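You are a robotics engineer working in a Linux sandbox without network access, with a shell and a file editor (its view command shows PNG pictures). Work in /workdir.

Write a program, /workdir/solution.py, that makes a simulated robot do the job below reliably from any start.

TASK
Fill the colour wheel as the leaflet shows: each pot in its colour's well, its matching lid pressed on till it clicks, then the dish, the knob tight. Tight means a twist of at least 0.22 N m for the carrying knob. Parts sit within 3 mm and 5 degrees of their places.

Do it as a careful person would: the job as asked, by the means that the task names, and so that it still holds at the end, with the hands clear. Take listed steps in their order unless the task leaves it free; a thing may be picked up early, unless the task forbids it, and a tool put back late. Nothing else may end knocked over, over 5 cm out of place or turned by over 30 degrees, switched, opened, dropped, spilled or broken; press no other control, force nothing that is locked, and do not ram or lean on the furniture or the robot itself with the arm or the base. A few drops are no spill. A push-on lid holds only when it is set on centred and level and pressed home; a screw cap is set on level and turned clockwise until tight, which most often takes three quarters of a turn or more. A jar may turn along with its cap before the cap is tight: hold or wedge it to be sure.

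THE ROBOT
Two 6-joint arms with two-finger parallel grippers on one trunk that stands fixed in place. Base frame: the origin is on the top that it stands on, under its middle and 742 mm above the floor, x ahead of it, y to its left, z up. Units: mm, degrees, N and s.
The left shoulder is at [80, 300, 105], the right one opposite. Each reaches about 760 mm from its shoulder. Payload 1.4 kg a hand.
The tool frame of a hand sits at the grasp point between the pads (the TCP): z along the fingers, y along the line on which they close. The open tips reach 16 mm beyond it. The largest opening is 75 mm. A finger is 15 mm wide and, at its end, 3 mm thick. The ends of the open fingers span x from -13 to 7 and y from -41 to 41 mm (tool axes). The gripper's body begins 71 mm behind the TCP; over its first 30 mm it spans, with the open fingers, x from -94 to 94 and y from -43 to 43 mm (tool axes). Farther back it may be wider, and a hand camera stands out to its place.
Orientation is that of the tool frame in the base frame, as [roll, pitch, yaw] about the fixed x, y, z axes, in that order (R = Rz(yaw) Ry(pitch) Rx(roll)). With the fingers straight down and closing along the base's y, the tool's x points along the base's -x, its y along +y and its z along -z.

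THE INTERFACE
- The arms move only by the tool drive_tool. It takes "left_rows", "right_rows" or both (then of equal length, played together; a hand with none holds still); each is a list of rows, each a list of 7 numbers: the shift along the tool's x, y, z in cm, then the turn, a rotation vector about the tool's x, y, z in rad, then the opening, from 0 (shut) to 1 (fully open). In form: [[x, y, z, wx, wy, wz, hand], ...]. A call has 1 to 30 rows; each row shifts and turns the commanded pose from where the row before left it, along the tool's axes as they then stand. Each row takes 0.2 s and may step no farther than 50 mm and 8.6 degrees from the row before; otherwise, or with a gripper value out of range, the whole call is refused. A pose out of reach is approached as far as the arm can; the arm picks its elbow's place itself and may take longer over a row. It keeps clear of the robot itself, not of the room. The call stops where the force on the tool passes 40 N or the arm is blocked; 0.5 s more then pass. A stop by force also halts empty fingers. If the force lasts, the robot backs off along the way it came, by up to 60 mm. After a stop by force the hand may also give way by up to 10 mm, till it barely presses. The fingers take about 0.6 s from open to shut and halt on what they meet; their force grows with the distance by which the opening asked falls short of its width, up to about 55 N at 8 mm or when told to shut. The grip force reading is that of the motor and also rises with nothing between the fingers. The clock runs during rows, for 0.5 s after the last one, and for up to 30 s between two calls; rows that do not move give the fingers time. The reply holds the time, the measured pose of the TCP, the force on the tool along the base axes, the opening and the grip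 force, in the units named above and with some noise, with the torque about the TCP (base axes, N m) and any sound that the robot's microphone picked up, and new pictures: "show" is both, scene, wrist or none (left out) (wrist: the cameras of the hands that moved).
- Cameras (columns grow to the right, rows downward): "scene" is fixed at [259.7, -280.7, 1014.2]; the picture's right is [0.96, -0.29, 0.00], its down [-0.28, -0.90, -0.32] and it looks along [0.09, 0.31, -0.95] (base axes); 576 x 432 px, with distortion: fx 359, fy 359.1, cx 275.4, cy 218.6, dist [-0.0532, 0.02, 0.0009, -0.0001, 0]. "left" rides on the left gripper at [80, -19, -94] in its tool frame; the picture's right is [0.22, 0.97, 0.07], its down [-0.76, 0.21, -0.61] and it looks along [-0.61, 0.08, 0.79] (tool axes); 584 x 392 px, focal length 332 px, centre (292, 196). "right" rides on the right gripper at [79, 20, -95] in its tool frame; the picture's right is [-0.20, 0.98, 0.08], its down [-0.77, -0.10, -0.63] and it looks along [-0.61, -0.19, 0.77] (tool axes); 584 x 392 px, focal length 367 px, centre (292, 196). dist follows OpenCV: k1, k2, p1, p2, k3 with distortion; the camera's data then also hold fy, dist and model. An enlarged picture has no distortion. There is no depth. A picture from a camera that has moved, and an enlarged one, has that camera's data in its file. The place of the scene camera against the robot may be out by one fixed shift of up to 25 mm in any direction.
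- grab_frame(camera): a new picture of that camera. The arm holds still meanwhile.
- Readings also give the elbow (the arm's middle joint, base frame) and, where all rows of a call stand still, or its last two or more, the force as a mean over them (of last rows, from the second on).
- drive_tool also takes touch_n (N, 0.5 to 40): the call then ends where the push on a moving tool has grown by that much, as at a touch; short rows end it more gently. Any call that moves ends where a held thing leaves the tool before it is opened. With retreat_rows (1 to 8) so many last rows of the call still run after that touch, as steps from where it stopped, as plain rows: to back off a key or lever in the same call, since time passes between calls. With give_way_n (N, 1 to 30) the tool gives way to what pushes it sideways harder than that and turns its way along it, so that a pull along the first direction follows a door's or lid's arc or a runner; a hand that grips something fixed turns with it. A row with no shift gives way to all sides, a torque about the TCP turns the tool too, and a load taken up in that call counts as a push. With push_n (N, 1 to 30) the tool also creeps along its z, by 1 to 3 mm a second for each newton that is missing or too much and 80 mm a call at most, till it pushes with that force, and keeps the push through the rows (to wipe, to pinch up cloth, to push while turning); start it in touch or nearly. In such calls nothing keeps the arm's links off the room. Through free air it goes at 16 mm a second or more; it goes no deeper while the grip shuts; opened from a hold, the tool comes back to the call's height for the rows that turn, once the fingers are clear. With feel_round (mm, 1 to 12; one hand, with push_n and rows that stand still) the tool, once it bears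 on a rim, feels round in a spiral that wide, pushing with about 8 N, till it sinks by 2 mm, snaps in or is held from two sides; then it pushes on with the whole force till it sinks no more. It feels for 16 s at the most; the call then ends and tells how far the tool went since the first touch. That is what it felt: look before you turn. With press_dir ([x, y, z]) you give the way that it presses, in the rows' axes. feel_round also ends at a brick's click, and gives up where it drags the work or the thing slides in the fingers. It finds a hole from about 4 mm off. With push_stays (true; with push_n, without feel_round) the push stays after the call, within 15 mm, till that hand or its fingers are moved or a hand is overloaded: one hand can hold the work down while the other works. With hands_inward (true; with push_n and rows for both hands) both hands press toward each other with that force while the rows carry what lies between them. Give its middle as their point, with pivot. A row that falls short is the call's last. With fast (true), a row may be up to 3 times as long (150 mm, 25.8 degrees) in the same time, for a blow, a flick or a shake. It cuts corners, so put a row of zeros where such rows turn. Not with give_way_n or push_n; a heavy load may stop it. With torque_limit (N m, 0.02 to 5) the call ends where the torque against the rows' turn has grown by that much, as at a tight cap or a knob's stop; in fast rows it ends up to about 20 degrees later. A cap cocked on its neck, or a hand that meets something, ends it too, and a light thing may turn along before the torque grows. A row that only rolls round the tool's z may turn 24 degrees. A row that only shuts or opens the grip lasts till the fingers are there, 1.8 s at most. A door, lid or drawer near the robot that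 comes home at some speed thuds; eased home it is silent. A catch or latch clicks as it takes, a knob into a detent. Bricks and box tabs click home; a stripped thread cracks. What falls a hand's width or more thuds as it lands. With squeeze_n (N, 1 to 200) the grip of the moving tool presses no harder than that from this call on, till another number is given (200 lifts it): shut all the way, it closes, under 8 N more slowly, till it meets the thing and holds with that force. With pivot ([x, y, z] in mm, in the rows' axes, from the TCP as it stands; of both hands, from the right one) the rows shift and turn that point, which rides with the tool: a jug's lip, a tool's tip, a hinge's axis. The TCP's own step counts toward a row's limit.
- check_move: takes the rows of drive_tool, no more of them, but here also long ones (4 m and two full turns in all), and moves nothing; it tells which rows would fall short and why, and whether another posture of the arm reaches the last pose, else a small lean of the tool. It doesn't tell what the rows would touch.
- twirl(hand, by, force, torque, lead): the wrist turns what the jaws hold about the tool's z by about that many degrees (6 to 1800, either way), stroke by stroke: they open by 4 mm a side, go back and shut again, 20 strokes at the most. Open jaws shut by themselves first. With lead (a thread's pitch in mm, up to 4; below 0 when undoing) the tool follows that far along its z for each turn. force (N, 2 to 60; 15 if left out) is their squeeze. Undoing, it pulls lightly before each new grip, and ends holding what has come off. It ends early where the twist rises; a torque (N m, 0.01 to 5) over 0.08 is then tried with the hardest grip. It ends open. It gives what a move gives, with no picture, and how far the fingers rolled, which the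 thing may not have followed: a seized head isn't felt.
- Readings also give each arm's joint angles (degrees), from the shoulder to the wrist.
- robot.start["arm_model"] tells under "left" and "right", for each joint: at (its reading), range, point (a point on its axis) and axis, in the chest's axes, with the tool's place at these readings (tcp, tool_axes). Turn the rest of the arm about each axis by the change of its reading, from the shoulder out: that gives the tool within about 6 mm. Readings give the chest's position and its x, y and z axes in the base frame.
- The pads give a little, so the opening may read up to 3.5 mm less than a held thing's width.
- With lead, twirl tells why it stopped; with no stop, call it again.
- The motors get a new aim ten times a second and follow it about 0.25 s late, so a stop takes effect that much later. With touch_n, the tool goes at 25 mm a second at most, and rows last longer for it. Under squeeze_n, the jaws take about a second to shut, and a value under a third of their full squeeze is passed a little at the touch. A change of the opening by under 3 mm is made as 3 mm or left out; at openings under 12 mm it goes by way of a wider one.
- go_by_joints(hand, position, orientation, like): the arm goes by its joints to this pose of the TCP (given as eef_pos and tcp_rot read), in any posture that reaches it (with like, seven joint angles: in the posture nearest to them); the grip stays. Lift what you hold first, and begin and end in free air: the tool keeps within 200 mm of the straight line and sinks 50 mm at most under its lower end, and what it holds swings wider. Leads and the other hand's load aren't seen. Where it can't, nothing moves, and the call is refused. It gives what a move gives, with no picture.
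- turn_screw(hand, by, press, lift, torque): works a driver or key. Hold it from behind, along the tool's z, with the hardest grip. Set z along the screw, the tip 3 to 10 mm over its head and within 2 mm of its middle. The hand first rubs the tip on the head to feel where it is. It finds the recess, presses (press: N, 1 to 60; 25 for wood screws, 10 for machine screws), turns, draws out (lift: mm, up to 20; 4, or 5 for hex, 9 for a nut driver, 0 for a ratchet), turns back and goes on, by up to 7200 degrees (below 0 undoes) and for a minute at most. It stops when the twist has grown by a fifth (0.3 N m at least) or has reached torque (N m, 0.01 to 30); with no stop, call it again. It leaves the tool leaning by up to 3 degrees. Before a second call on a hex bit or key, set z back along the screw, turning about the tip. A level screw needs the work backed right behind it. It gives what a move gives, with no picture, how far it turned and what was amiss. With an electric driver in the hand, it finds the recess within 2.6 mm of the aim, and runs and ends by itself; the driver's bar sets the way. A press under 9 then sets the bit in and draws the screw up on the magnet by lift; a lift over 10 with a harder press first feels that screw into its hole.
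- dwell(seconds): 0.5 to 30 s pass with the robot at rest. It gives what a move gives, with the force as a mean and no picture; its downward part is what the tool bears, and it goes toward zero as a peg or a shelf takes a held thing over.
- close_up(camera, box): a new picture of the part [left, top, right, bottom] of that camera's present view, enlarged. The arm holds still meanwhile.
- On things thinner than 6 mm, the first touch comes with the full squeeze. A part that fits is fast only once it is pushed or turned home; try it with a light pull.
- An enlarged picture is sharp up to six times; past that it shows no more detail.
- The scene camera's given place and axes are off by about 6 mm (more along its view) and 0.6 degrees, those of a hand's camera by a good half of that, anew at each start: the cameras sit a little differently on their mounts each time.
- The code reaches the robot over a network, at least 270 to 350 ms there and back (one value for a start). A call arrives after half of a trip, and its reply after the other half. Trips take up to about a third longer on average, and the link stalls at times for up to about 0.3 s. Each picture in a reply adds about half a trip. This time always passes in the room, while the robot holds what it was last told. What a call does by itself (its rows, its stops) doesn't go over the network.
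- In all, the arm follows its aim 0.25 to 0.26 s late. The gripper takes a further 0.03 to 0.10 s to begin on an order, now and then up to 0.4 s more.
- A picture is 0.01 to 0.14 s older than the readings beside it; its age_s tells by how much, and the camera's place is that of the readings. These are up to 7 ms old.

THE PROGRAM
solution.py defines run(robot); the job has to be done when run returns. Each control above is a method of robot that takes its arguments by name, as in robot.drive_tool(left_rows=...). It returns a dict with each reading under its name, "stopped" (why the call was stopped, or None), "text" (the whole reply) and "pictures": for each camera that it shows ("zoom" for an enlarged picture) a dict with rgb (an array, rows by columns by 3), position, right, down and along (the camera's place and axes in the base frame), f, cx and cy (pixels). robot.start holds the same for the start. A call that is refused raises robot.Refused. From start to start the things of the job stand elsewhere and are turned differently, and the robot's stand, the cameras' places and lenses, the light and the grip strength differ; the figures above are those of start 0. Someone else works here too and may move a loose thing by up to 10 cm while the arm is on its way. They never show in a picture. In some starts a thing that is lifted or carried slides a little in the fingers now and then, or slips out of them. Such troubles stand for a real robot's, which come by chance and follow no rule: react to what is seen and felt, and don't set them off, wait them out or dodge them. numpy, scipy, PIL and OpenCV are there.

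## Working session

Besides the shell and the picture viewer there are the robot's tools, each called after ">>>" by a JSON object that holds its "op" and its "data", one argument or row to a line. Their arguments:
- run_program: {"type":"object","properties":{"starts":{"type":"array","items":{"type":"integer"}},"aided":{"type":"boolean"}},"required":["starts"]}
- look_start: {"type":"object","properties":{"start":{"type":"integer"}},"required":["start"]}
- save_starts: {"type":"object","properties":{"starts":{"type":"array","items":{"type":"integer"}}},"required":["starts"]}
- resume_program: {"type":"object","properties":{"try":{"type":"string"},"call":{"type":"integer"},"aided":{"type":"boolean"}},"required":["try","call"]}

Start 0 reads:
time_s: 0.0
left_eef_pos: [399.6, 296.8, 114.9]
left_tcp_rot: [-179.5, 0.4, -179.5]
left_ft_force: [-0.5, -1.0, -0.4]
left_torque: [-0.01, 0.0, 0.01]
left_width: 75.1
left_grip_force: 0.0
left_joint angles: [0.2, 24.5, 0.0, 76.8, 78.2, 89.5, 0.8]
left_elbow: [189.8, 299.0, 345.1]
right_eef_pos: [399.1, -297.0, 130.4]
right_tcp_rot: [179.6, 0.4, 179.4]
right_ft_force: [-0.9, 0.4, 0.0]
right_torque: [0.02, 0.0, 0.03]
right_width: 75.1
right_grip_force: 0.1
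right_joint angles: [0.2, 24.8, 0.0, 73.0, 81.9, 89.6, 0.8]
right_elbow: [191.1, -299.0, 345.1]
chest position: [0.0, -0.1, 105.0]
chest axes: [[1.0, 0.0, 0.0], [0.0, 1.0, 0.0], [0.0, 0.0, 1.0]]
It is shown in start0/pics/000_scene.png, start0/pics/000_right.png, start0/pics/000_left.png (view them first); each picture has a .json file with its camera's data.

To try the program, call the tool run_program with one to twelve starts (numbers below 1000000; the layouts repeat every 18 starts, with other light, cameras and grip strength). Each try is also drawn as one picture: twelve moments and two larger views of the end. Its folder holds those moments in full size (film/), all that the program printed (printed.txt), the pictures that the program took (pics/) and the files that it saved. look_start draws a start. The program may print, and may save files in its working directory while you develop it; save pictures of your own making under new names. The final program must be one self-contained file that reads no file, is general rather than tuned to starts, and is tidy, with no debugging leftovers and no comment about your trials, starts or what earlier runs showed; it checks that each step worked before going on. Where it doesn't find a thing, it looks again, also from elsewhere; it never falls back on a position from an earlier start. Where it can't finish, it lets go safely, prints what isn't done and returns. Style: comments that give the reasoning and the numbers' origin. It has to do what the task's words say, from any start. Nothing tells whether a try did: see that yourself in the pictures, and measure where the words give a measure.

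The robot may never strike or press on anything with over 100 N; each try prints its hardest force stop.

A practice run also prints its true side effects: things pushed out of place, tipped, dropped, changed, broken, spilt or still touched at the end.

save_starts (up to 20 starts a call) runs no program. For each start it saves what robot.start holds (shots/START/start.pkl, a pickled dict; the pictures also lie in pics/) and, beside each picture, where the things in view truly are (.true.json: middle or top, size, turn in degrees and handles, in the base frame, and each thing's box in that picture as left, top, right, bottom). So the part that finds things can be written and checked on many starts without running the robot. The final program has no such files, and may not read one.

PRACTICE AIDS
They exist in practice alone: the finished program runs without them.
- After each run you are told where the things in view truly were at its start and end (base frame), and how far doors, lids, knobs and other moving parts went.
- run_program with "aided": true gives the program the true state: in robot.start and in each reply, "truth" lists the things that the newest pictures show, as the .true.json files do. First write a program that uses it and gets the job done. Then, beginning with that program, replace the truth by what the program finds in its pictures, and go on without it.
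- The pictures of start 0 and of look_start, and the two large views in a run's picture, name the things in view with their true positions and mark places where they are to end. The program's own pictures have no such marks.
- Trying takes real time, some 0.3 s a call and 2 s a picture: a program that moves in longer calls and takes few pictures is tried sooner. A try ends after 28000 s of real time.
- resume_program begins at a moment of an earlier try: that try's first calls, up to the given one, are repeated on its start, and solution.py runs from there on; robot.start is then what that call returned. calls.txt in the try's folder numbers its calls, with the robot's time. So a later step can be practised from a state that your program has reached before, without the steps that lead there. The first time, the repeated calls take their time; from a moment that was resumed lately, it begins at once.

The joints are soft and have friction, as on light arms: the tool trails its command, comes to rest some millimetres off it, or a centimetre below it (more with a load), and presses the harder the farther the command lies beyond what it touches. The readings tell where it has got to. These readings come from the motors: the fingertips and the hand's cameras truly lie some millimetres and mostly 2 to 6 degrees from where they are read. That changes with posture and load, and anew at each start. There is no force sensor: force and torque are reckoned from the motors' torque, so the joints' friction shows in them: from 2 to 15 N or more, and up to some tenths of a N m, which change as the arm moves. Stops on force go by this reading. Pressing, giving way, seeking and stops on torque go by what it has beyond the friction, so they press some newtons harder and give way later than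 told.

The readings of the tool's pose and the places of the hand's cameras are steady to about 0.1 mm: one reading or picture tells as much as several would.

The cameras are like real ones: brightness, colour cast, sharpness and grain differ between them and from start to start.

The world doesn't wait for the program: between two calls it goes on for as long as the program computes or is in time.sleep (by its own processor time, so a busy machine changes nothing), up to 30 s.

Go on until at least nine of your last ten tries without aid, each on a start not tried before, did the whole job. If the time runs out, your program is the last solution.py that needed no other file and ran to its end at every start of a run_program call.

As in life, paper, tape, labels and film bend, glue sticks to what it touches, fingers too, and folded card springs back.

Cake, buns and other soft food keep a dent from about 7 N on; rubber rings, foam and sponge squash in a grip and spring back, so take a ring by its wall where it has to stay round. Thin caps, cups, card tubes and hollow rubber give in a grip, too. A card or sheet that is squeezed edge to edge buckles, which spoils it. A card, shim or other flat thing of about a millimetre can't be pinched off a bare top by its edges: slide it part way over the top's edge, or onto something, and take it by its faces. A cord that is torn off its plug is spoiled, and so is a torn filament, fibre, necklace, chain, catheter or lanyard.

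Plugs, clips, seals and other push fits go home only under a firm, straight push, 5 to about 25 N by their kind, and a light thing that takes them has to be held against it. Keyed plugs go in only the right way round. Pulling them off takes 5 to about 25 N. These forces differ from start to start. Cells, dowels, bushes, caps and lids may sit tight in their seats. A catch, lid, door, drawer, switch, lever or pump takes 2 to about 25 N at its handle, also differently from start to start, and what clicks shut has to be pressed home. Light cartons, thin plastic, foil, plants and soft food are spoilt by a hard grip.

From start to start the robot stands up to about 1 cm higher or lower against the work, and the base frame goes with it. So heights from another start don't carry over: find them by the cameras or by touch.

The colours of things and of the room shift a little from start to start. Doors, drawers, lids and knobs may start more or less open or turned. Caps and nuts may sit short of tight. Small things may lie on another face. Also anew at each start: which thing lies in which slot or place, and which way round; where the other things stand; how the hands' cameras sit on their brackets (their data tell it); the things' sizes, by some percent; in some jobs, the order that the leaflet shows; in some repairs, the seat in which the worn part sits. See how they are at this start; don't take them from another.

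```bash
cd /workdir; ls -laR . | head -50; cat start0/pics/*.json; nproc; python3 -V
```

```text
.:
total 16
drwxr-xr-x  4 agent agent 4096 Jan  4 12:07 .
drwxr-xr-x 22 root  root  4096 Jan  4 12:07 ..
drwxr-xr-x  2 agent agent 4096 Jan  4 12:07 pics
drwxr-xr-x  3 agent agent 4096 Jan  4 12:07 start0

./pics:
total 8
drwxr-xr-x 2 agent agent 4096 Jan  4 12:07 .
drwxr-xr-x 4 agent agent 4096 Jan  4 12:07 ..

./start0:
total 12
drwxr-xr-x 3 agent agent 4096 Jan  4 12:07 .
drwxr-xr-x 4 agent agent 4096 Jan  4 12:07 ..
drwxr-xr-x 2 agent agent 4096 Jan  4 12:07 pics

./start0/pics:
total 912
drwxr-xr-x 2 agent agent   4096 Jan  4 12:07 .
drwxr-xr-x 3 agent agent   4096 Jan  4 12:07 ..
-rw-r--r-- 1 agent agent    195 Jan  1  1970 000_left.json
-rw-r--r-- 1 agent agent 267945 Jan  1  1970 000_left.png
-rw-r--r-- 1 agent agent    198 Jan  1  1970 000_right.json
-rw-r--r-- 1 agent agent 315858 Jan  1  1970 000_right.png
-rw-r--r-- 1 agent agent    274 Jan  1  1970 000_scene.json
-rw-r--r-- 1 agent agent 321523 Jan  1  1970 000_scene.png
{"position": [319.3, 277.6, 209.6], "right": [-0.2266, 0.9706, -0.0809], "down": [0.7577, 0.2279, 0.6116], "along": [0.6121, 0.0773, -0.787], "f": 331.7, "cx": 292.0, "cy": 196.0, "age_s": 0.039}{"position": [319.5, -276.7, 224.8], "right": [0.2083, 0.9751, -0.0755], "down": [0.7609, -0.1131, 0.6389], "along": [0.6145, -0.1905, -0.7655], "f": 366.9, "cx": 292.0, "cy": 196.0, "age_s": 0.051}{"position": [259.7, -280.7, 1014.2], "right": [0.9557, -0.2943, 0.0], "down": [-0.2786, -0.9049, -0.3218], "along": [0.0947, 0.3075, -0.9468], "f": 359.0, "cx": 275.4, "cy": 218.6, "fy": 359.1, "dist": [-0.0532, 0.02, 0.0009, -0.0001, 0], "model": "radial", "age_s": 0.068}2
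Python 3.13.15
```

View /workdir/start0/pics/000_scene.png

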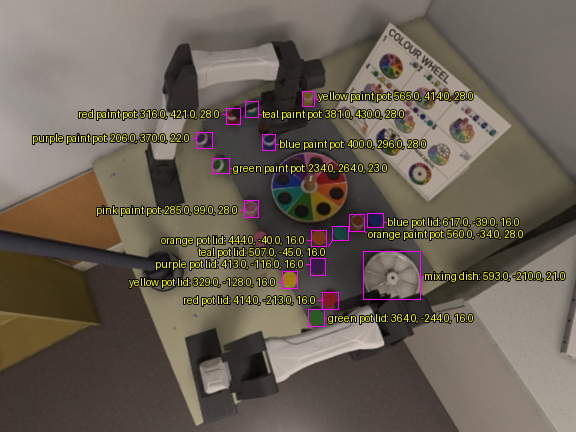

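View /workdir/start0/pics/000_right.png

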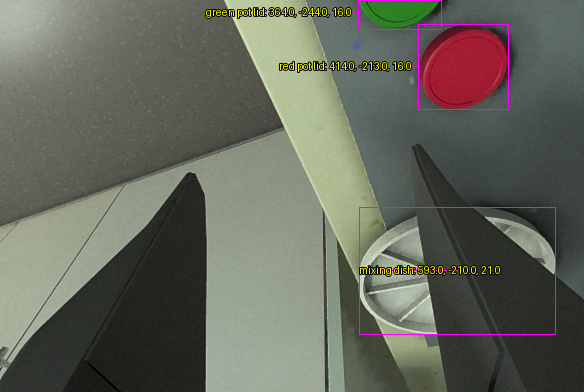

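View /workdir/start0/pics/000_left.png

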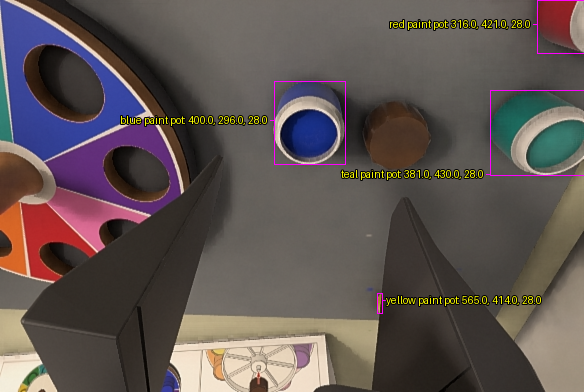

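>>> {"op": "save_starts", "data": {
  "starts": [0,1,2,3,4,5,6,7,8,9,10,11,12,13,14,15,16,17]
}}

```text
shots/0: start.pkl, pics/000_scene.true.json, pics/000_right.true.json, pics/000_left.true.json
shots/1: start.pkl, pics/000_scene.true.json, pics/000_right.true.json, pics/000_left.true.json
shots/2: start.pkl, pics/000_scene.true.json, pics/000_right.true.json, pics/000_left.true.json
shots/3: start.pkl, pics/000_scene.true.json, pics/000_right.true.json, pics/000_left.true.json
shots/4: start.pkl, pics/000_scene.true.json, pics/000_right.true.json, pics/000_left.true.json
shots/5: start.pkl, pics/000_scene.true.json, pics/000_right.true.json, pics/000_left.true.json
shots/6: start.pkl, pics/000_scene.true.json, pics/000_right.true.json, pics/000_left.true.json
shots/7: start.pkl, pics/000_scene.true.json, pics/000_right.true.json, pics/000_left.true.json
shots/8: start.pkl, pics/000_scene.true.json, pics/000_right.true.json, pics/000_left.true.json
shots/9: start.pkl, pics/000_scene.true.json, pics/000_right.true.json, pics/000_left.true.json
shots/10: start.pkl, pics/000_scene.true.json, pics/000_right.true.json, pics/000_left.true.json
shots/11: start.pkl, pics/000_scene.true.json, pics/000_right.true.json, pics/000_left.true.json
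shots/12: start.pkl, pics/000_scene.true.json, pics/000_right.true.json, pics/000_left.true.json
shots/13: start.pkl, pics/000_scene.true.json, pics/000_right.true.json, pics/000_left.true.json
shots/14: start.pkl, pics/000_scene.true.json, pics/000_right.true.json, pics/000_left.true.json
shots/15: start.pkl, pics/000_scene.true.json, pics/000_right.true.json, pics/000_left.true.json
shots/16: start.pkl, pics/000_scene.true.json, pics/000_right.true.json, pics/000_left.true.json
shots/17: start.pkl, pics/000_scene.true.json, pics/000_right.true.json, pics/000_left.true.json
```

```bash
cd /workdir; ls -R shots/0; cat shots/0/pics/*.true.json; python3 -c "
import pickle
d=pickle.load(open('shots/0/start.pkl','rb'))
for k,v in d.items():
    if k=='pictures':
        for c,p in v.items(): print(c,{a:(b if a!='rgb' else b.shape) for a,b in p.items()})
    else: print(k,v)
"; pip list 2>/dev/null
```

```text
shots/0:
pics
start.pkl

shots/0/pics:
000_left.json
000_left.png
000_left.true.json
000_right.json
000_right.png
000_right.true.json
000_scene.json
000_scene.png
000_scene.true.json
{"time_s": 0.0, "things": [{"name": "red paint pot", "centre": [316.0, 421.0, 28.0], "size": [40.0, 40.0, 37.0], "yaw": 111.0, "tilt": 0, "foot_top_z": [10.0, 47.0], "box": [537, 0, 584, 53]}, {"name": "orange paint pot", "centre": [560.0, -34.0, 28.0], "size": [40.0, 40.0, 37.0], "yaw": 131.0, "tilt": 0, "foot_top_z": [10.0, 47.0]}, {"name": "yellow paint pot", "centre": [565.0, 414.0, 28.0], "size": [40.0, 40.0, 37.0], "yaw": -124.0, "tilt": 0, "foot_top_z": [10.0, 47.0], "box": [377, 293, 382, 313]}, {"name": "green paint pot", "centre": [234.0, 264.0, 23.0], "size": [40.0, 40.0, 37.0], "yaw": -141.0, "tilt": 29, "foot_top_z": [-6.0, 53.0]}, {"name": "teal paint pot", "centre": [381.0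, 430.0, 28.0], "size": [40.0, 40.0, 37.0], "yaw": 18.0, "tilt": 0, "foot_top_z": [10.0, 47.0], "box": [490, 90, 584, 175]}, {"name": "blue paint pot", "centre": [400.0, 296.0, 28.0], "size": [40.0, 40.0, 37.0], "yaw": 40.0, "tilt": 0, "foot_top_z": [10.0, 47.0], "box": [274, 81, 345, 164]}, {"name": "purple paint pot", "centre": [206.0, 370.0, 22.0], "size": [40.0, 40.0, 37.0], "yaw": -53.0, "tilt": 19, "foot_top_z": [-5.0, 49.0]}, {"name": "pink paint pot", "centre": [285.0, 99.0, 28.0], "size": [40.0, 40.0, 37.0], "yaw": -50.0, "tilt": 0, "foot_top_z": [10.0, 47.0]}, {"name": "mixing dish", "centre": [593.0, -210.0, 21.0], "size": [151.0, 151.0, 24.0], "yaw": 144.0, "tilt": 0, "foot_top_z": [10.0, 33.0]}, {"name": "red pot lid", "centre": [414.0, -213.0, 16.0], "size": [43.0, 43.0, 13.0], "yaw": 38.0, "tilt": 0, "foot_top_z": [10.0, 22.0]}, {"name": "orange pot lid", "centre": [444.0, -40.0, 16.0], "size": [43.0, 43.0, 13.0], "yaw": 129.0, "tilt": 0, "foot_top_z": [10.0, 22.0]}, {"name": "yellow pot lid", "centre": [329.0, -128.0, 16.0], "size": [43.0, 43.0, 13.0], "yaw": 14.0, "tilt": 0, "foot_top_z": [10.0, 22.0]}, {"name": "green pot lid", "centre": [364.0, -244.0, 16.0], "size": [43.0, 43.0, 13.0], "yaw": 16.0, "tilt": 0, "foot_top_z": [10.0, 22.0]}, {"name": "teal pot lid", "centre": [507.0, -45.0, 16.0], "size": [43.0, 43.0, 13.0], "yaw": -4.0, "tilt": 0, "foot_top_z": [10.0, 22.0]}, {"name": "blue pot lid", "centre": [617.0, -39.0, 16.0], "size": [43.0, 43.0, 13.0], "yaw": 156.0, "tilt": 0, "foot_top_z": [10.0, 22.0]}, {"name": "purple pot lid", "centre": [413.0, -116.0, 16.0], "size": [43.0, 43.0, 13.0], "yaw": 138.0, "tilt": 0, "foot_top_z": [10.0, 22.0]}]}{"time_s": 0.0, "things": [{"name": "red paint pot", "centre": [316.0, 421.0, 28.0], "size": [40.0, 40.0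, 37.0], "yaw": 111.0, "tilt": 0, "foot_top_z": [10.0, 47.0]}, {"name": "orange paint pot", "centre": [560.0, -34.0, 28.0], "size": [40.0, 40.0, 37.0], "yaw": 131.0, "tilt": 0, "foot_top_z": [10.0, 47.0]}, {"name": "yellow paint pot", "centre": [565.0, 414.0, 28.0], "size": [40.0, 40.0, 37.0], "yaw": -124.0, "tilt": 0, "foot_top_z": [10.0, 47.0]}, {"name": "green paint pot", "centre": [234.0, 264.0, 23.0], "size": [40.0, 40.0, 37.0], "yaw": -141.0, "tilt": 29, "foot_top_z": [-6.0, 53.0]}, {"name": "teal paint pot", "centre": [381.0, 430.0, 28.0], "size": [40.0, 40.0, 37.0], "yaw": 18.0, "tilt": 0, "foot_top_z": [10.0, 47.0]}, {"name": "blue paint pot", "centre": [400.0, 296.0, 28.0], "size": [40.0, 40.0, 37.0], "yaw": 40.0, "tilt": 0, "foot_top_z": [10.0, 47.0]}, {"name": "purple paint pot", "centre": [206.0, 370.0, 22.0], "size": [40.0, 40.0, 37.0], "yaw": -53.0, "tilt": 19, "foot_top_z": [-5.0, 49.0]}, {"name": "pink paint pot", "centre": [285.0, 99.0, 28.0], "size": [40.0, 40.0, 37.0], "yaw": -50.0, "tilt": 0, "foot_top_z": [10.0, 47.0]}, {"name": "mixing dish", "centre": [593.0, -210.0, 21.0], "size": [151.0, 151.0, 24.0], "yaw": 144.0, "tilt": 0, "foot_top_z": [10.0, 33.0], "box": [359, 207, 555, 334]}, {"name": "red pot lid", "centre": [414.0, -213.0, 16.0], "size": [43.0, 43.0, 13.0], "yaw": 38.0, "tilt": 0, "foot_top_z": [10.0, 22.0], "box": [418, 24, 508, 109]}, {"name": "orange pot lid", "centre": [444.0, -40.0, 16.0], "size": [43.0, 43.0, 13.0], "yaw": 129.0, "tilt": 0, "foot_top_z": [10.0, 22.0]}, {"name": "yellow pot lid", "centre": [329.0, -128.0, 16.0], "size": [43.0, 43.0, 13.0], "yaw": 14.0, "tilt": 0, "foot_top_z": [10.0, 22.0]}, {"name": "green pot lid", "centre": [364.0, -244.0, 16.0], "size": [43.0, 43.0, 13.0], "yaw": 16.0, "tilt": 0, "foot_top_z":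 [10.0, 22.0], "box": [358, 0, 441, 29]}, {"name": "teal pot lid", "centre": [507.0, -45.0, 16.0], "size": [43.0, 43.0, 13.0], "yaw": -4.0, "tilt": 0, "foot_top_z": [10.0, 22.0]}, {"name": "blue pot lid", "centre": [617.0, -39.0, 16.0], "size": [43.0, 43.0, 13.0], "yaw": 156.0, "tilt": 0, "foot_top_z": [10.0, 22.0]}, {"name": "purple pot lid", "centre": [413.0, -116.0, 16.0], "size": [43.0, 43.0, 13.0], "yaw": 138.0, "tilt": 0, "foot_top_z": [10.0, 22.0]}]}{"time_s": 0.0, "things": [{"name": "red paint pot", "centre": [316.0, 421.0, 28.0], "size": [40.0, 40.0, 37.0], "yaw": 111.0, "tilt": 0, "foot_top_z": [10.0, 47.0], "box": [226, 108, 240, 124]}, {"name": "orange paint pot", "centre": [560.0, -34.0, 28.0], "size": [40.0, 40.0, 37.0], "yaw": 131.0, "tilt": 0, "foot_top_z": [10.0, 47.0], "box": [349, 214, 364, 231]}, {"name": "yellow paint pot", "centre": [565.0, 414.0, 28.0], "size": [40.0, 40.0, 37.0], "yaw": -124.0, "tilt": 0, "foot_top_z": [10.0, 47.0], "box": [302, 91, 314, 106]}, {"name": "green paint pot", "centre": [234.0, 264.0, 23.0], "size": [40.0, 40.0, 37.0], "yaw": -141.0, "tilt": 29, "foot_top_z": [-6.0, 53.0], "box": [212, 158, 229, 173]}, {"name": "teal paint pot", "centre": [381.0, 430.0, 28.0], "size": [40.0, 40.0, 37.0], "yaw": 18.0, "tilt": 0, "foot_top_z": [10.0, 47.0], "box": [245, 101, 258, 117]}, {"name": "blue paint pot", "centre": [400.0, 296.0, 28.0], "size": [40.0, 40.0, 37.0], "yaw": 40.0, "tilt": 0, "foot_top_z": [10.0, 47.0], "box": [262, 134, 275, 150]}, {"name": "purple paint pot", "centre": [206.0, 370.0, 22.0], "size": [40.0, 40.0, 37.0], "yaw": -53.0, "tilt": 19, "foot_top_z": [-5.0, 49.0], "box": [196, 132, 212, 148]}, {"name": "pink paint pot", "centre": [285.0, 99.0, 28.0], "size": [40.0, 40.0, 37.0], "yaw": -50.0, "tilt": 0, "foot_top_z":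 [10.0, 47.0], "box": [244, 200, 258, 217]}, {"name": "mixing dish", "centre": [593.0, -210.0, 21.0], "size": [151.0, 151.0, 24.0], "yaw": 144.0, "tilt": 0, "foot_top_z": [10.0, 33.0], "box": [363, 251, 420, 299]}, {"name": "red pot lid", "centre": [414.0, -213.0, 16.0], "size": [43.0, 43.0, 13.0], "yaw": 38.0, "tilt": 0, "foot_top_z": [10.0, 22.0], "box": [322, 292, 338, 309]}, {"name": "orange pot lid", "centre": [444.0, -40.0, 16.0], "size": [43.0, 43.0, 13.0], "yaw": 129.0, "tilt": 0, "foot_top_z": [10.0, 22.0], "box": [311, 230, 326, 246]}, {"name": "yellow pot lid", "centre": [329.0, -128.0, 16.0], "size": [43.0, 43.0, 13.0], "yaw": 14.0, "tilt": 0, "foot_top_z": [10.0, 22.0], "box": [282, 271, 297, 288]}, {"name": "green pot lid", "centre": [364.0, -244.0, 16.0], "size": [43.0, 43.0, 13.0], "yaw": 16.0, "tilt": 0, "foot_top_z": [10.0, 22.0], "box": [308, 309, 324, 326]}, {"name": "teal pot lid", "centre": [507.0, -45.0, 16.0], "size": [43.0, 43.0, 13.0], "yaw": -4.0, "tilt": 0, "foot_top_z": [10.0, 22.0], "box": [332, 226, 348, 240]}, {"name": "blue pot lid", "centre": [617.0, -39.0, 16.0], "size": [43.0, 43.0, 13.0], "yaw": 156.0, "tilt": 0, "foot_top_z": [10.0, 22.0], "box": [367, 213, 383, 227]}, {"name": "purple pot lid", "centre": [413.0, -116.0, 16.0], "size": [43.0, 43.0, 13.0], "yaw": 138.0, "tilt": 0, "foot_top_z": [10.0, 22.0], "box": [310, 258, 325, 275]}]}stopped None
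text time_s: 0.0
left_eef_pos: [399.6, 296.8, 114.9]
left_tcp_rot: [-179.5, 0.4, -179.5]
left_ft_force: [-0.5, -1.0, -0.4]
left_torque: [-0.01, 0.0, 0.01]
left_width: 75.1
left_grip_force: 0.0
left_joint angles: [0.2, 24.5, 0.0, 76.8, 78.2, 89.5, 0.8]
left_elbow: [189.8, 299.0, 345.1]
right_eef_pos: [399.1, -297.0, 130.4]
right_tcp_rot: [179.6, 0.4, 179.4]
right_ft_force: [-0.9, 0.4, 0.0]
right_torque: [0.02, 0.0, 0.03]
right_width: 75.1
right_grip_force: 0.1
right_joint angles: [0.2, 24.8, 0.0, 73.0, 81.9, 89.6, 0.8]
right_elbow: [191.1, -299.0, 345.1]
chest position: [0.0, -0.1, 105.0]
chest axes: [[1.0, 0.0, 0.0], [0.0, 1.0, 0.0], [0.0, 0.0, 1.0]]
time_s 0.0
left_eef_pos [399.6, 296.8, 114.9]
left_tcp_rot [-179.5, 0.4, -179.5]
left_ft_force [-0.5, -1.0, -0.4]
left_torque [-0.01, 0.0, 0.01]
left_width 75.1
left_grip_force 0.0
left_joint angles [0.2, 24.5, 0.0, 76.8, 78.2, 89.5, 0.8]
left_elbow [189.8, 299.0, 345.1]
right_eef_pos [399.1, -297.0, 130.4]
right_tcp_rot [179.6, 0.4, 179.4]
right_ft_force [-0.9, 0.4, 0.0]
right_torque [0.02, 0.0, 0.03]
right_width 75.1
right_grip_force 0.1
right_joint angles [0.2, 24.8, 0.0, 73.0, 81.9, 89.6, 0.8]
right_elbow [191.1, -299.0, 345.1]
chest position [0.0, -0.1, 105.0]
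chest axes [[1.0, 0.0, 0.0], [0.0, 1.0, 0.0], [0.0, 0.0, 1.0]]
scene {'position': array([ 259.7, -280.7, 1014.2]), 'right': array([ 0.9557, -0.2943,  0.    ]), 'down': array([-0.2786, -0.9049, -0.3218]), 'along': array([ 0.0947,  0.3075, -0.9468]), 'f': 359.0, 'cx': 275.4, 'cy': 218.6, 'fy': 359.1, 'dist': array([-0.0532,  0.02  ,  0.0009, -0.0001,  0.    ]), 'model': 'radial', 'age_s': 0.068, 'rgb': (432, 576, 3)}
right {'position': array([ 319.5, -276.7,  224.8]), 'right': array([ 0.2083,  0.9751, -0.0755]), 'down': array([ 0.7609, -0.1131,  0.6389]), 'along': array([ 0.6145, -0.1905, -0.7655]), 'f': 366.9, 'cx': 292.0, 'cy': 196.0, 'age_s': 0.051, 'rgb': (392, 584, 3)}
left {'position': array([319.3, 277.6, 209.6]), 'right': array([-0.2266,  0.9706, -0.0809]), 'down': array([0.7577, 0.2279, 0.6116]), 'along': array([ 0.6121,  0.0773, -0.787 ]), 'f': 331.7, 'cx': 292.0, 'cy': 196.0, 'age_s': 0.039, 'rgb': (392, 584, 3)}
arm_model {'left': {'at': [0.24, 24.54, 0.0, 76.83, 78.2, 89.54, 0.76], 'range': [[-148.0, 173.0], [-88.0, 118.0], [0.0, 0.0], [2.0, 175.0], [-88.0, 88.0], [2.0, 178.0], [-118.0, 118.0]], 'point': [[60.0, 300.0, -40.9], [80.0, 299.9, 0.0], [80.0, 299.9, 0.0], [189.7, 299.4, 240.2], [441.7, 298.4, 250.7], [481.7, 298.2, 177.0], [442.5, 298.1, 141.4]], 'axis': [[0.0, 0.0, -1.0], [0.0042, 1.0, 0.0], [0.0, 0.0, 0.0], [0.0042, 1.0, 0.0], [0.0042, 1.0, 0.0], [1.0, -0.0042, 0.0074], [-0.0074, 0.008, 0.9999]], 'slides': [False, False, False, False, False, False, False], 'tcp': [399.5, 296.7, 10.1], 'tool_axes': [[-0.9999, -0.009, -0.0073], [-0.0089, 0.9999, -0.0081], [0.0074, -0.008, -0.9999]]}, 'right': {'at': [0.23, 24.78, 0.0, 72.96, 81.86, 89.61, 0.83], 'range': [[-148.0, 173.0], [-88.0, 118.0], [0.0, 0.0], [2.0, 175.0], [-88.0, 88.0], [2.0, 178.0], [-118.0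, 118.0]], 'point': [[60.0, -300.0, -40.9], [80.0, -299.9, 0.0], [80.0, -299.9, 0.0], [190.7, -299.5, 239.7], [441.5, -298.4, 266.2], [481.5, -298.3, 192.5], [442.3, -298.2, 156.9]], 'axis': [[0.0, 0.0, 1.0], [-0.004, 1.0, 0.0], [0.0, 0.0, 0.0], [-0.004, 1.0, 0.0], [-0.004, 1.0, 0.0], [-1.0, -0.004, -0.0071], [0.0071, 0.0068, -1.0]], 'slides': [False, False, False, False, False, False, False], 'tcp': [399.2, -296.9, 25.6], 'tool_axes': [[-0.9999, 0.0104, -0.007], [0.0104, 0.9999, 0.0069], [0.0071, 0.0068, -1.0]]}}
```

>>> {"op": "look_start", "data": {
  "start": 1
}}

```text
time_s: 0.0
left_eef_pos: [399.1, 296.5, 130.0]
left_tcp_rot: [-179.5, 0.3, -179.5]
left_ft_force: [-1.0, -0.1, -0.4]
left_torque: [-0.03, -0.01, 0.0]
left_width: 75.0
left_grip_force: 0.0
left_joint angles: [0.2, 24.8, 0.0, 73.0, 81.8, 89.5, 0.8]
left_elbow: [190.9, 299.0, 345.2]
right_eef_pos: [399.2, -296.9, 130.4]
right_tcp_rot: [179.6, 0.3, 179.6]
right_ft_force: [-0.7, 0.2, -0.4]
right_torque: [0.02, -0.02, 0.03]
right_width: 75.0
right_grip_force: 0.1
right_joint angles: [0.3, 24.9, 0.0, 72.8, 81.9, 89.6, 0.7]
right_elbow: [191.0, -299.0, 345.0]
chest position: [0.1, 0.1, 105.0]
chest axes: [[1.0, 0.0, 0.0], [0.0, 1.0, 0.0], [0.0, 0.0, 1.0]]
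pictures: runs/002_start1/pics/000_scene.png, runs/002_start1/pics/000_right.png, runs/002_start1/pics/000_left.png
```

```bash
cd /workdir; mkdir -p tmp; cat > mont.py <<'E'
import sys
from PIL import Image
def mont(files,out,cols,scale=1.0):
    ims=[Image.open(f).convert('RGB') if isinstance(f,str) else Image.fromarray(f) for f in files]
    ims=[i.resize((int(i.width*scale),int(i.height*scale)),Image.LANCZOS) for i in ims]
    w=max(i.width for i in ims);h=max(i.height for i in ims)
    rows=(len(ims)+cols-1)//cols
    M=Image.new('RGB',(w*cols,h*rows))
    for k,i in enumerate(ims): M.paste(i,((k%cols)*w,(k//cols)*h))
    M.save(out)
if __name__=='__main__':
    mont(sys.argv[4:],sys.argv[1],int(sys.argv[2]),float(sys.argv[3]))
E
python3 mont.py tmp/a.png 3 1 shots/{0,1,2,3,4,5,6,7,8}/pics/000_scene.png;python3 mont.py tmp/b.png 3 1 shots/{9,10,11,12,13,14,15,16,17}/pics/000_scene.png
python3 -c "
import json
for s in range(18):
    d=json.load(open(f'shots/{s}/pics/000_scene.true.json'))
    print(s)
    for t in d['things']:
        if t['tilt']>0 or not ('pot' in t['name']) or t['name'].startswith('red'): print('  ',{k:v for k,v in t.items() if k!='box'})
"; python3 -c "import cv2,scipy,numpy;print(cv2.__version__,scipy.__version__,numpy.__version__)"; python3 -c "import torch"; python3 -c "import sklearn"; python3 -c "import matplotlib"; which gcc g++; free -g
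```

```text
0
   {'name': 'red paint pot', 'centre': [316.0, 421.0, 28.0], 'size': [40.0, 40.0, 37.0], 'yaw': 111.0, 'tilt': 0, 'foot_top_z': [10.0, 47.0]}
   {'name': 'green paint pot', 'centre': [234.0, 264.0, 23.0], 'size': [40.0, 40.0, 37.0], 'yaw': -141.0, 'tilt': 29, 'foot_top_z': [-6.0, 53.0]}
   {'name': 'purple paint pot', 'centre': [206.0, 370.0, 22.0], 'size': [40.0, 40.0, 37.0], 'yaw': -53.0, 'tilt': 19, 'foot_top_z': [-5.0, 49.0]}
   {'name': 'mixing dish', 'centre': [593.0, -210.0, 21.0], 'size': [151.0, 151.0, 24.0], 'yaw': 144.0, 'tilt': 0, 'foot_top_z': [10.0, 33.0]}
   {'name': 'red pot lid', 'centre': [414.0, -213.0, 16.0], 'size': [43.0, 43.0, 13.0], 'yaw': 38.0, 'tilt': 0, 'foot_top_z': [10.0, 22.0]}
1
   {'name': 'red paint pot', 'centre': [589.0, 294.0, 25.0], 'size': [41.0, 41.0, 38.0], 'yaw': 54.0, 'tilt': 0, 'foot_top_z': [6.0, 44.0]}
   {'name': 'mixing dish', 'centre': [489.0, -364.0, 18.0], 'size': [154.0, 154.0, 24.0], 'yaw': -143.0, 'tilt': 0, 'foot_top_z': [6.0, 30.0]}
   {'name': 'red pot lid', 'centre': [397.0, -268.0, 13.0], 'size': [43.0, 43.0, 13.0], 'yaw': 177.0, 'tilt': 0, 'foot_top_z': [6.0, 19.0]}
   {'name': 'orange pot lid', 'centre': [193.0, -327.0, 8.0], 'size': [43.0, 43.0, 13.0], 'yaw': 163.0, 'tilt': 18, 'foot_top_z': [-6.0, 21.0]}
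2
   {'name': 'red paint pot', 'centre': [329.0, -125.0, 24.0], 'size': [39.0, 39.0, 36.0], 'yaw': 126.0, 'tilt': 0, 'foot_top_z': [6.0, 42.0]}
   {'name': 'mixing dish', 'centre': [395.0, -319.0, 18.0], 'size': [145.0, 145.0, 23.0], 'yaw': -166.0, 'tilt': 0, 'foot_top_z': [6.0, 29.0]}
   {'name': 'red pot lid', 'centre': [248.0, -287.0, 12.0], 'size': [41.0, 41.0, 12.0], 'yaw': -42.0, 'tilt': 0, 'foot_top_z': [6.0, 19.0]}
   {'name': 'purple pot lid', 'centre': [159.0, 114.0, 6.0], 'size': [41.0, 41.0, 12.0], 'yaw': -65.0, 'tilt': 17, 'foot_top_z': [-8.0, 20.0]}
3
   {'name': 'green paint pot', 'centre': [234.0, 312.0, 21.0], 'size': [40.0, 40.0, 37.0], 'yaw': -176.0, 'tilt': 19, 'foot_top_z': [-3.0, 46.0]}
   {'name': 'mixing dish', 'centre': [567.0, -228.0, 21.0], 'size': [150.0, 150.0, 23.0], 'yaw': -93.0, 'tilt': 0, 'foot_top_z': [10.0, 33.0]}
   {'name': 'red pot lid', 'centre': [436.0, -236.0, 16.0], 'size': [42.0, 42.0, 13.0], 'yaw': 29.0, 'tilt': 0, 'foot_top_z': [10.0, 22.0]}
   {'name': 'orange pot lid', 'centre': [332.0, -302.0, 12.0], 'size': [42.0, 42.0, 13.0], 'yaw': 103.0, 'tilt': 24, 'foot_top_z': [-3.0, 27.0]}
4
   {'name': 'red paint pot', 'centre': [401.0, 325.0, 21.0], 'size': [39.0, 39.0, 36.0], 'yaw': 160.0, 'tilt': 0, 'foot_top_z': [3.0, 39.0]}
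   {'name': 'green paint pot', 'centre': [158.0, 300.0, 15.0], 'size': [39.0, 39.0, 36.0], 'yaw': -24.0, 'tilt': 27, 'foot_top_z': [-13.0, 44.0]}
   {'name': 'purple paint pot', 'centre': [233.0, 508.0, 11.0], 'size': [39.0, 39.0, 36.0], 'yaw': -173.0, 'tilt': 90, 'foot_top_z': [-16.0, 37.0]}
   {'name': 'mixing dish', 'centre': [518.0, -128.0, 15.0], 'size': [148.0, 148.0, 23.0], 'yaw': 111.0, 'tilt': 0, 'foot_top_z': [3.0, 26.0]}
   {'name': 'red pot lid', 'centre': [207.0, 188.0, 9.0], 'size': [42.0, 42.0, 12.0], 'yaw': -45.0, 'tilt': 0, 'foot_top_z': [3.0, 16.0]}
   {'name': 'orange pot lid', 'centre': [226.0, -283.0, 3.0], 'size': [42.0, 42.0, 12.0], 'yaw': 97.0, 'tilt': 18, 'foot_top_z': [-11.0, 17.0]}
5
   {'name': 'red paint pot', 'centre': [343.0, 375.0, 29.0], 'size': [38.0, 38.0, 36.0], 'yaw': 134.0, 'tilt': 0, 'foot_top_z': [11.0, 47.0]}
   {'name': 'orange paint pot', 'centre': [230.0, -54.0, 18.0], 'size': [38.0, 38.0, 36.0], 'yaw': -92.0, 'tilt': 90, 'foot_top_z': [-4.0, 40.0]}
   {'name': 'mixing dish', 'centre': [465.0, -192.0, 22.0], 'size': [145.0, 145.0, 23.0], 'yaw': 126.0, 'tilt': 0, 'foot_top_z': [11.0, 33.0]}
   {'name': 'red pot lid', 'centre': [356.0, -188.0, 17.0], 'size': [41.0, 41.0, 12.0], 'yaw': 172.0, 'tilt': 0, 'foot_top_z': [11.0, 23.0]}
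   {'name': 'orange pot lid', 'centre': [279.0, -375.0, 13.0], 'size': [41.0, 41.0, 12.0], 'yaw': -169.0, 'tilt': 24, 'foot_top_z': [-3.0, 29.0]}
6
   {'name': 'red paint pot', 'centre': [315.0, 363.0, 23.0], 'size': [40.0, 40.0, 37.0], 'yaw': -23.0, 'tilt': 0, 'foot_top_z': [5.0, 42.0]}
   {'name': 'mixing dish', 'centre': [436.0, -284.0, 16.0], 'size': [152.0, 152.0, 24.0], 'yaw': -147.0, 'tilt': 0, 'foot_top_z': [5.0, 28.0]}
   {'name': 'red pot lid', 'centre': [178.0, -23.0, 11.0], 'size': [43.0, 43.0, 13.0], 'yaw': -89.0, 'tilt': 0, 'foot_top_z': [5.0, 17.0]}
   {'name': 'orange pot lid', 'centre': [170.0, -374.0, 8.0], 'size': [43.0, 43.0, 13.0], 'yaw': 147.0, 'tilt': 26, 'foot_top_z': [-9.0, 25.0]}
7
   {'name': 'red paint pot', 'centre': [235.0, 420.0, 20.0], 'size': [39.0, 39.0, 36.0], 'yaw': 94.0, 'tilt': 0, 'foot_top_z': [2.0, 38.0]}
   {'name': 'orange paint pot', 'centre': [203.0, 201.0, 14.0], 'size': [39.0, 39.0, 36.0], 'yaw': -102.0, 'tilt': 27, 'foot_top_z': [-14.0, 42.0]}
   {'name': 'mixing dish', 'centre': [555.0, -195.0, 14.0], 'size': [147.0, 147.0, 23.0], 'yaw': 78.0, 'tilt': 0, 'foot_top_z': [2.0, 25.0]}
   {'name': 'red pot lid', 'centre': [268.0, 28.0, 8.0], 'size': [42.0, 42.0, 12.0], 'yaw': -28.0, 'tilt': 0, 'foot_top_z': [2.0, 15.0]}
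8
   {'name': 'red paint pot', 'centre': [425.0, 295.0, 29.0], 'size': [40.0, 40.0, 37.0], 'yaw': -21.0, 'tilt': 0, 'foot_top_z': [10.0, 48.0]}
   {'name': 'mixing dish', 'centre': [490.0, -367.0, 22.0], 'size': [152.0, 152.0, 24.0], 'yaw': -29.0, 'tilt': 0, 'foot_top_z': [10.0, 34.0]}
   {'name': 'red pot lid', 'centre': [444.0, -252.0, 17.0], 'size': [43.0, 43.0, 13.0], 'yaw': -140.0, 'tilt': 0, 'foot_top_z': [10.0, 23.0]}
9
   {'name': 'red paint pot', 'centre': [289.0, 225.0, 25.0], 'size': [39.0, 39.0, 36.0], 'yaw': -162.0, 'tilt': 0, 'foot_top_z': [7.0, 43.0]}
   {'name': 'orange paint pot', 'centre': [256.0, 306.0, 19.0], 'size': [39.0, 39.0, 36.0], 'yaw': 93.0, 'tilt': 21, 'foot_top_z': [-5.0, 43.0]}
   {'name': 'teal paint pot', 'centre': [259.0, 173.0, 20.0], 'size': [39.0, 39.0, 36.0], 'yaw': 124.0, 'tilt': 27, 'foot_top_z': [-9.0, 48.0]}
   {'name': 'purple paint pot', 'centre': [456.0, 416.0, 19.0], 'size': [39.0, 39.0, 36.0], 'yaw': 152.0, 'tilt': 25, 'foot_top_z': [-8.0, 47.0]}
   {'name': 'mixing dish', 'centre': [545.0, -311.0, 18.0], 'size': [145.0, 145.0, 23.0], 'yaw': -40.0, 'tilt': 0, 'foot_top_z': [7.0, 30.0]}
   {'name': 'red pot lid', 'centre': [349.0, -292.0, 13.0], 'size': [41.0, 41.0, 12.0], 'yaw': 20.0, 'tilt': 0, 'foot_top_z': [7.0, 19.0]}
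10
   {'name': 'red paint pot', 'centre': [331.0, 268.0, 22.0], 'size': [39.0, 39.0, 36.0], 'yaw': -77.0, 'tilt': 0, 'foot_top_z': [4.0, 40.0]}
   {'name': 'mixing dish', 'centre': [589.0, -218.0, 16.0], 'size': [147.0, 147.0, 23.0], 'yaw': -138.0, 'tilt': 0, 'foot_top_z': [4.0, 27.0]}
   {'name': 'red pot lid', 'centre': [475.0, -73.0, 11.0], 'size': [42.0, 42.0, 12.0], 'yaw': -83.0, 'tilt': 0, 'foot_top_z': [4.0, 17.0]}
   {'name': 'green pot lid', 'centre': [314.0, -295.0, 7.0], 'size': [42.0, 42.0, 12.0], 'yaw': 4.0, 'tilt': 24, 'foot_top_z': [-8.0, 21.0]}
   {'name': 'carrying knob', 'centre': [459.0, 387.0, 18.0], 'size': [35.0, 35.0, 27.0], 'yaw': -76.0, 'tilt': 0, 'foot_top_z': [4.0, 31.0]}
   {'name': 'wheel base', 'centre': [491.0, 71.0, 53.0], 'size': [217.0, 217.0, 98.0], 'yaw': -87.0, 'tilt': 0, 'foot_top_z': [4.0, 102.0]}
11
   {'name': 'red paint pot', 'centre': [679.0, 169.0, 22.0], 'size': [38.0, 38.0, 36.0], 'yaw': 169.0, 'tilt': 0, 'foot_top_z': [5.0, 40.0]}
   {'name': 'mixing dish', 'centre': [495.0, -441.0, 16.0], 'size': [144.0, 144.0, 22.0], 'yaw': -26.0, 'tilt': 0, 'foot_top_z': [5.0, 27.0]}
   {'name': 'red pot lid', 'centre': [289.0, -228.0, 11.0], 'size': [41.0, 41.0, 12.0], 'yaw': 99.0, 'tilt': 0, 'foot_top_z': [5.0, 17.0]}
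   {'name': 'orange pot lid', 'centre': [213.0, -425.0, 6.0], 'size': [41.0, 41.0, 12.0], 'yaw': -31.0, 'tilt': 23, 'foot_top_z': [-11.0, 23.0]}
   {'name': 'teal pot lid', 'centre': [233.0, -308.0, 7.0], 'size': [41.0, 41.0, 12.0], 'yaw': -93.0, 'tilt': 27, 'foot_top_z': [-9.0, 24.0]}
   {'name': 'purple pot lid', 'centre': [291.0, -34.0, 6.0], 'size': [41.0, 41.0, 12.0], 'yaw': -71.0, 'tilt': 23, 'foot_top_z': [-10.0, 23.0]}
12
   {'name': 'red paint pot', 'centre': [488.0, -50.0, 24.0], 'size': [39.0, 39.0, 36.0], 'yaw': 25.0, 'tilt': 0, 'foot_top_z': [6.0, 42.0]}
   {'name': 'mixing dish', 'centre': [538.0, -157.0, 17.0], 'size': [146.0, 146.0, 23.0], 'yaw': -116.0, 'tilt': 0, 'foot_top_z': [6.0, 28.0]}
   {'name': 'red pot lid', 'centre': [257.0, 2.0, 8.0], 'size': [41.0, 41.0, 12.0], 'yaw': 180.0, 'tilt': 26, 'foot_top_z': [-8.0, 25.0]}
   {'name': 'orange pot lid', 'centre': [311.0, -289.0, 6.0], 'size': [41.0, 41.0, 12.0], 'yaw': -119.0, 'tilt': 17, 'foot_top_z': [-9.0, 20.0]}
   {'name': 'yellow pot lid', 'centre': [239.0, 72.0, 8.0], 'size': [41.0, 41.0, 12.0], 'yaw': -136.0, 'tilt': 24, 'foot_top_z': [-9.0, 25.0]}
13
   {'name': 'red paint pot', 'centre': [451.0, 278.0, 23.0], 'size': [41.0, 41.0, 38.0], 'yaw': -74.0, 'tilt': 0, 'foot_top_z': [4.0, 42.0]}
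   {'name': 'mixing dish', 'centre': [511.0, -316.0, 16.0], 'size': [153.0, 153.0, 24.0], 'yaw': 52.0, 'tilt': 0, 'foot_top_z': [4.0, 28.0]}
   {'name': 'red pot lid', 'centre': [307.0, -236.0, 10.0], 'size': [43.0, 43.0, 13.0], 'yaw': 55.0, 'tilt': 0, 'foot_top_z': [4.0, 17.0]}
   {'name': 'yellow pot lid', 'centre': [323.0, -422.0, 6.0], 'size': [43.0, 43.0, 13.0], 'yaw': 74.0, 'tilt': 20, 'foot_top_z': [-8.0, 20.0]}
   {'name': 'green pot lid', 'centre': [329.0, 46.0, 7.0], 'size': [43.0, 43.0, 13.0], 'yaw': -61.0, 'tilt': 23, 'foot_top_z': [-11.0, 25.0]}
14
   {'name': 'red paint pot', 'centre': [267.0, 316.0, 18.0], 'size': [38.0, 38.0, 36.0], 'yaw': -71.0, 'tilt': 26, 'foot_top_z': [-9.0, 45.0]}
   {'name': 'orange paint pot', 'centre': [259.0, 207.0, 18.0], 'size': [38.0, 38.0, 36.0], 'yaw': -114.0, 'tilt': 21, 'foot_top_z': [-8.0, 43.0]}
   {'name': 'mixing dish', 'centre': [534.0, -302.0, 17.0], 'size': [144.0, 144.0, 22.0], 'yaw': 62.0, 'tilt': 0, 'foot_top_z': [6.0, 28.0]}
   {'name': 'red pot lid', 'centre': [445.0, -191.0, 12.0], 'size': [41.0, 41.0, 12.0], 'yaw': -60.0, 'tilt': 0, 'foot_top_z': [6.0, 18.0]}
   {'name': 'blue pot lid', 'centre': [261.0, -121.0, 9.0], 'size': [41.0, 41.0, 12.0], 'yaw': 112.0, 'tilt': 26, 'foot_top_z': [-8.0, 27.0]}
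   {'name': 'purple pot lid', 'centre': [266.0, 141.0, 8.0], 'size': [41.0, 41.0, 12.0], 'yaw': 99.0, 'tilt': 23, 'foot_top_z': [-7.0, 23.0]}
15
   {'name': 'red paint pot', 'centre': [616.0, 145.0, 28.0], 'size': [41.0, 41.0, 38.0], 'yaw': 68.0, 'tilt': 0, 'foot_top_z': [9.0, 47.0]}
   {'name': 'mixing dish', 'centre': [602.0, -232.0, 21.0], 'size': [153.0, 153.0, 24.0], 'yaw': -164.0, 'tilt': 0, 'foot_top_z': [9.0, 33.0]}
   {'name': 'red pot lid', 'centre': [354.0, -252.0, 16.0], 'size': [43.0, 43.0, 13.0], 'yaw': 172.0, 'tilt': 0, 'foot_top_z': [9.0, 22.0]}
16
   {'name': 'red paint pot', 'centre': [247.0, 283.0, 14.0], 'size': [40.0, 40.0, 37.0], 'yaw': -59.0, 'tilt': 0, 'foot_top_z': [-4.0, 33.0]}
   {'name': 'green paint pot', 'centre': [240.0, 355.0, 19.0], 'size': [40.0, 40.0, 37.0], 'yaw': 97.0, 'tilt': 20, 'foot_top_z': [-5.0, 44.0]}
   {'name': 'mixing dish', 'centre': [568.0, -267.0, 19.0], 'size': [149.0, 149.0, 23.0], 'yaw': 18.0, 'tilt': 0, 'foot_top_z': [7.0, 30.0]}
   {'name': 'red pot lid', 'centre': [346.0, -261.0, 13.0], 'size': [42.0, 42.0, 13.0], 'yaw': 171.0, 'tilt': 0, 'foot_top_z': [7.0, 20.0]}
17
   {'name': 'red paint pot', 'centre': [603.0, 131.0, 28.0], 'size': [40.0, 40.0, 37.0], 'yaw': 55.0, 'tilt': 0, 'foot_top_z': [9.0, 46.0]}
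   {'name': 'mixing dish', 'centre': [623.0, -186.0, 21.0], 'size': [149.0, 149.0, 23.0], 'yaw': 129.0, 'tilt': 0, 'foot_top_z': [9.0, 33.0]}
   {'name': 'red pot lid', 'centre': [413.0, -182.0, 16.0], 'size': [42.0, 42.0, 13.0], 'yaw': 144.0, 'tilt': 0, 'foot_top_z': [9.0, 22.0]}
4.12.0 1.16.1 2.3.5
               total        used        free      shared  buff/cache   available
Mem:               3           0           3           0           0           3
Swap:              0           0           0Traceback (most recent call last):
  File "<string>", line 1, in <module>
    import torch
ModuleNotFoundError: No module named 'torch'
Traceback (most recent call last):
  File "<string>", line 1, in <module>
    import sklearn
ModuleNotFoundError: No module named 'sklearn'
Traceback (most recent call last):
  File "<string>", line 1, in <module>
    import matplotlib
ModuleNotFoundError: No module named 'matplotlib'
which: no gcc in (/usr/local/sbin:/usr/local/bin:/usr/sbin:/usr/bin:/sbin:/bin)
which: no g++ in (/usr/local/sbin:/usr/local/bin:/usr/sbin:/usr/bin:/sbin:/bin)
```

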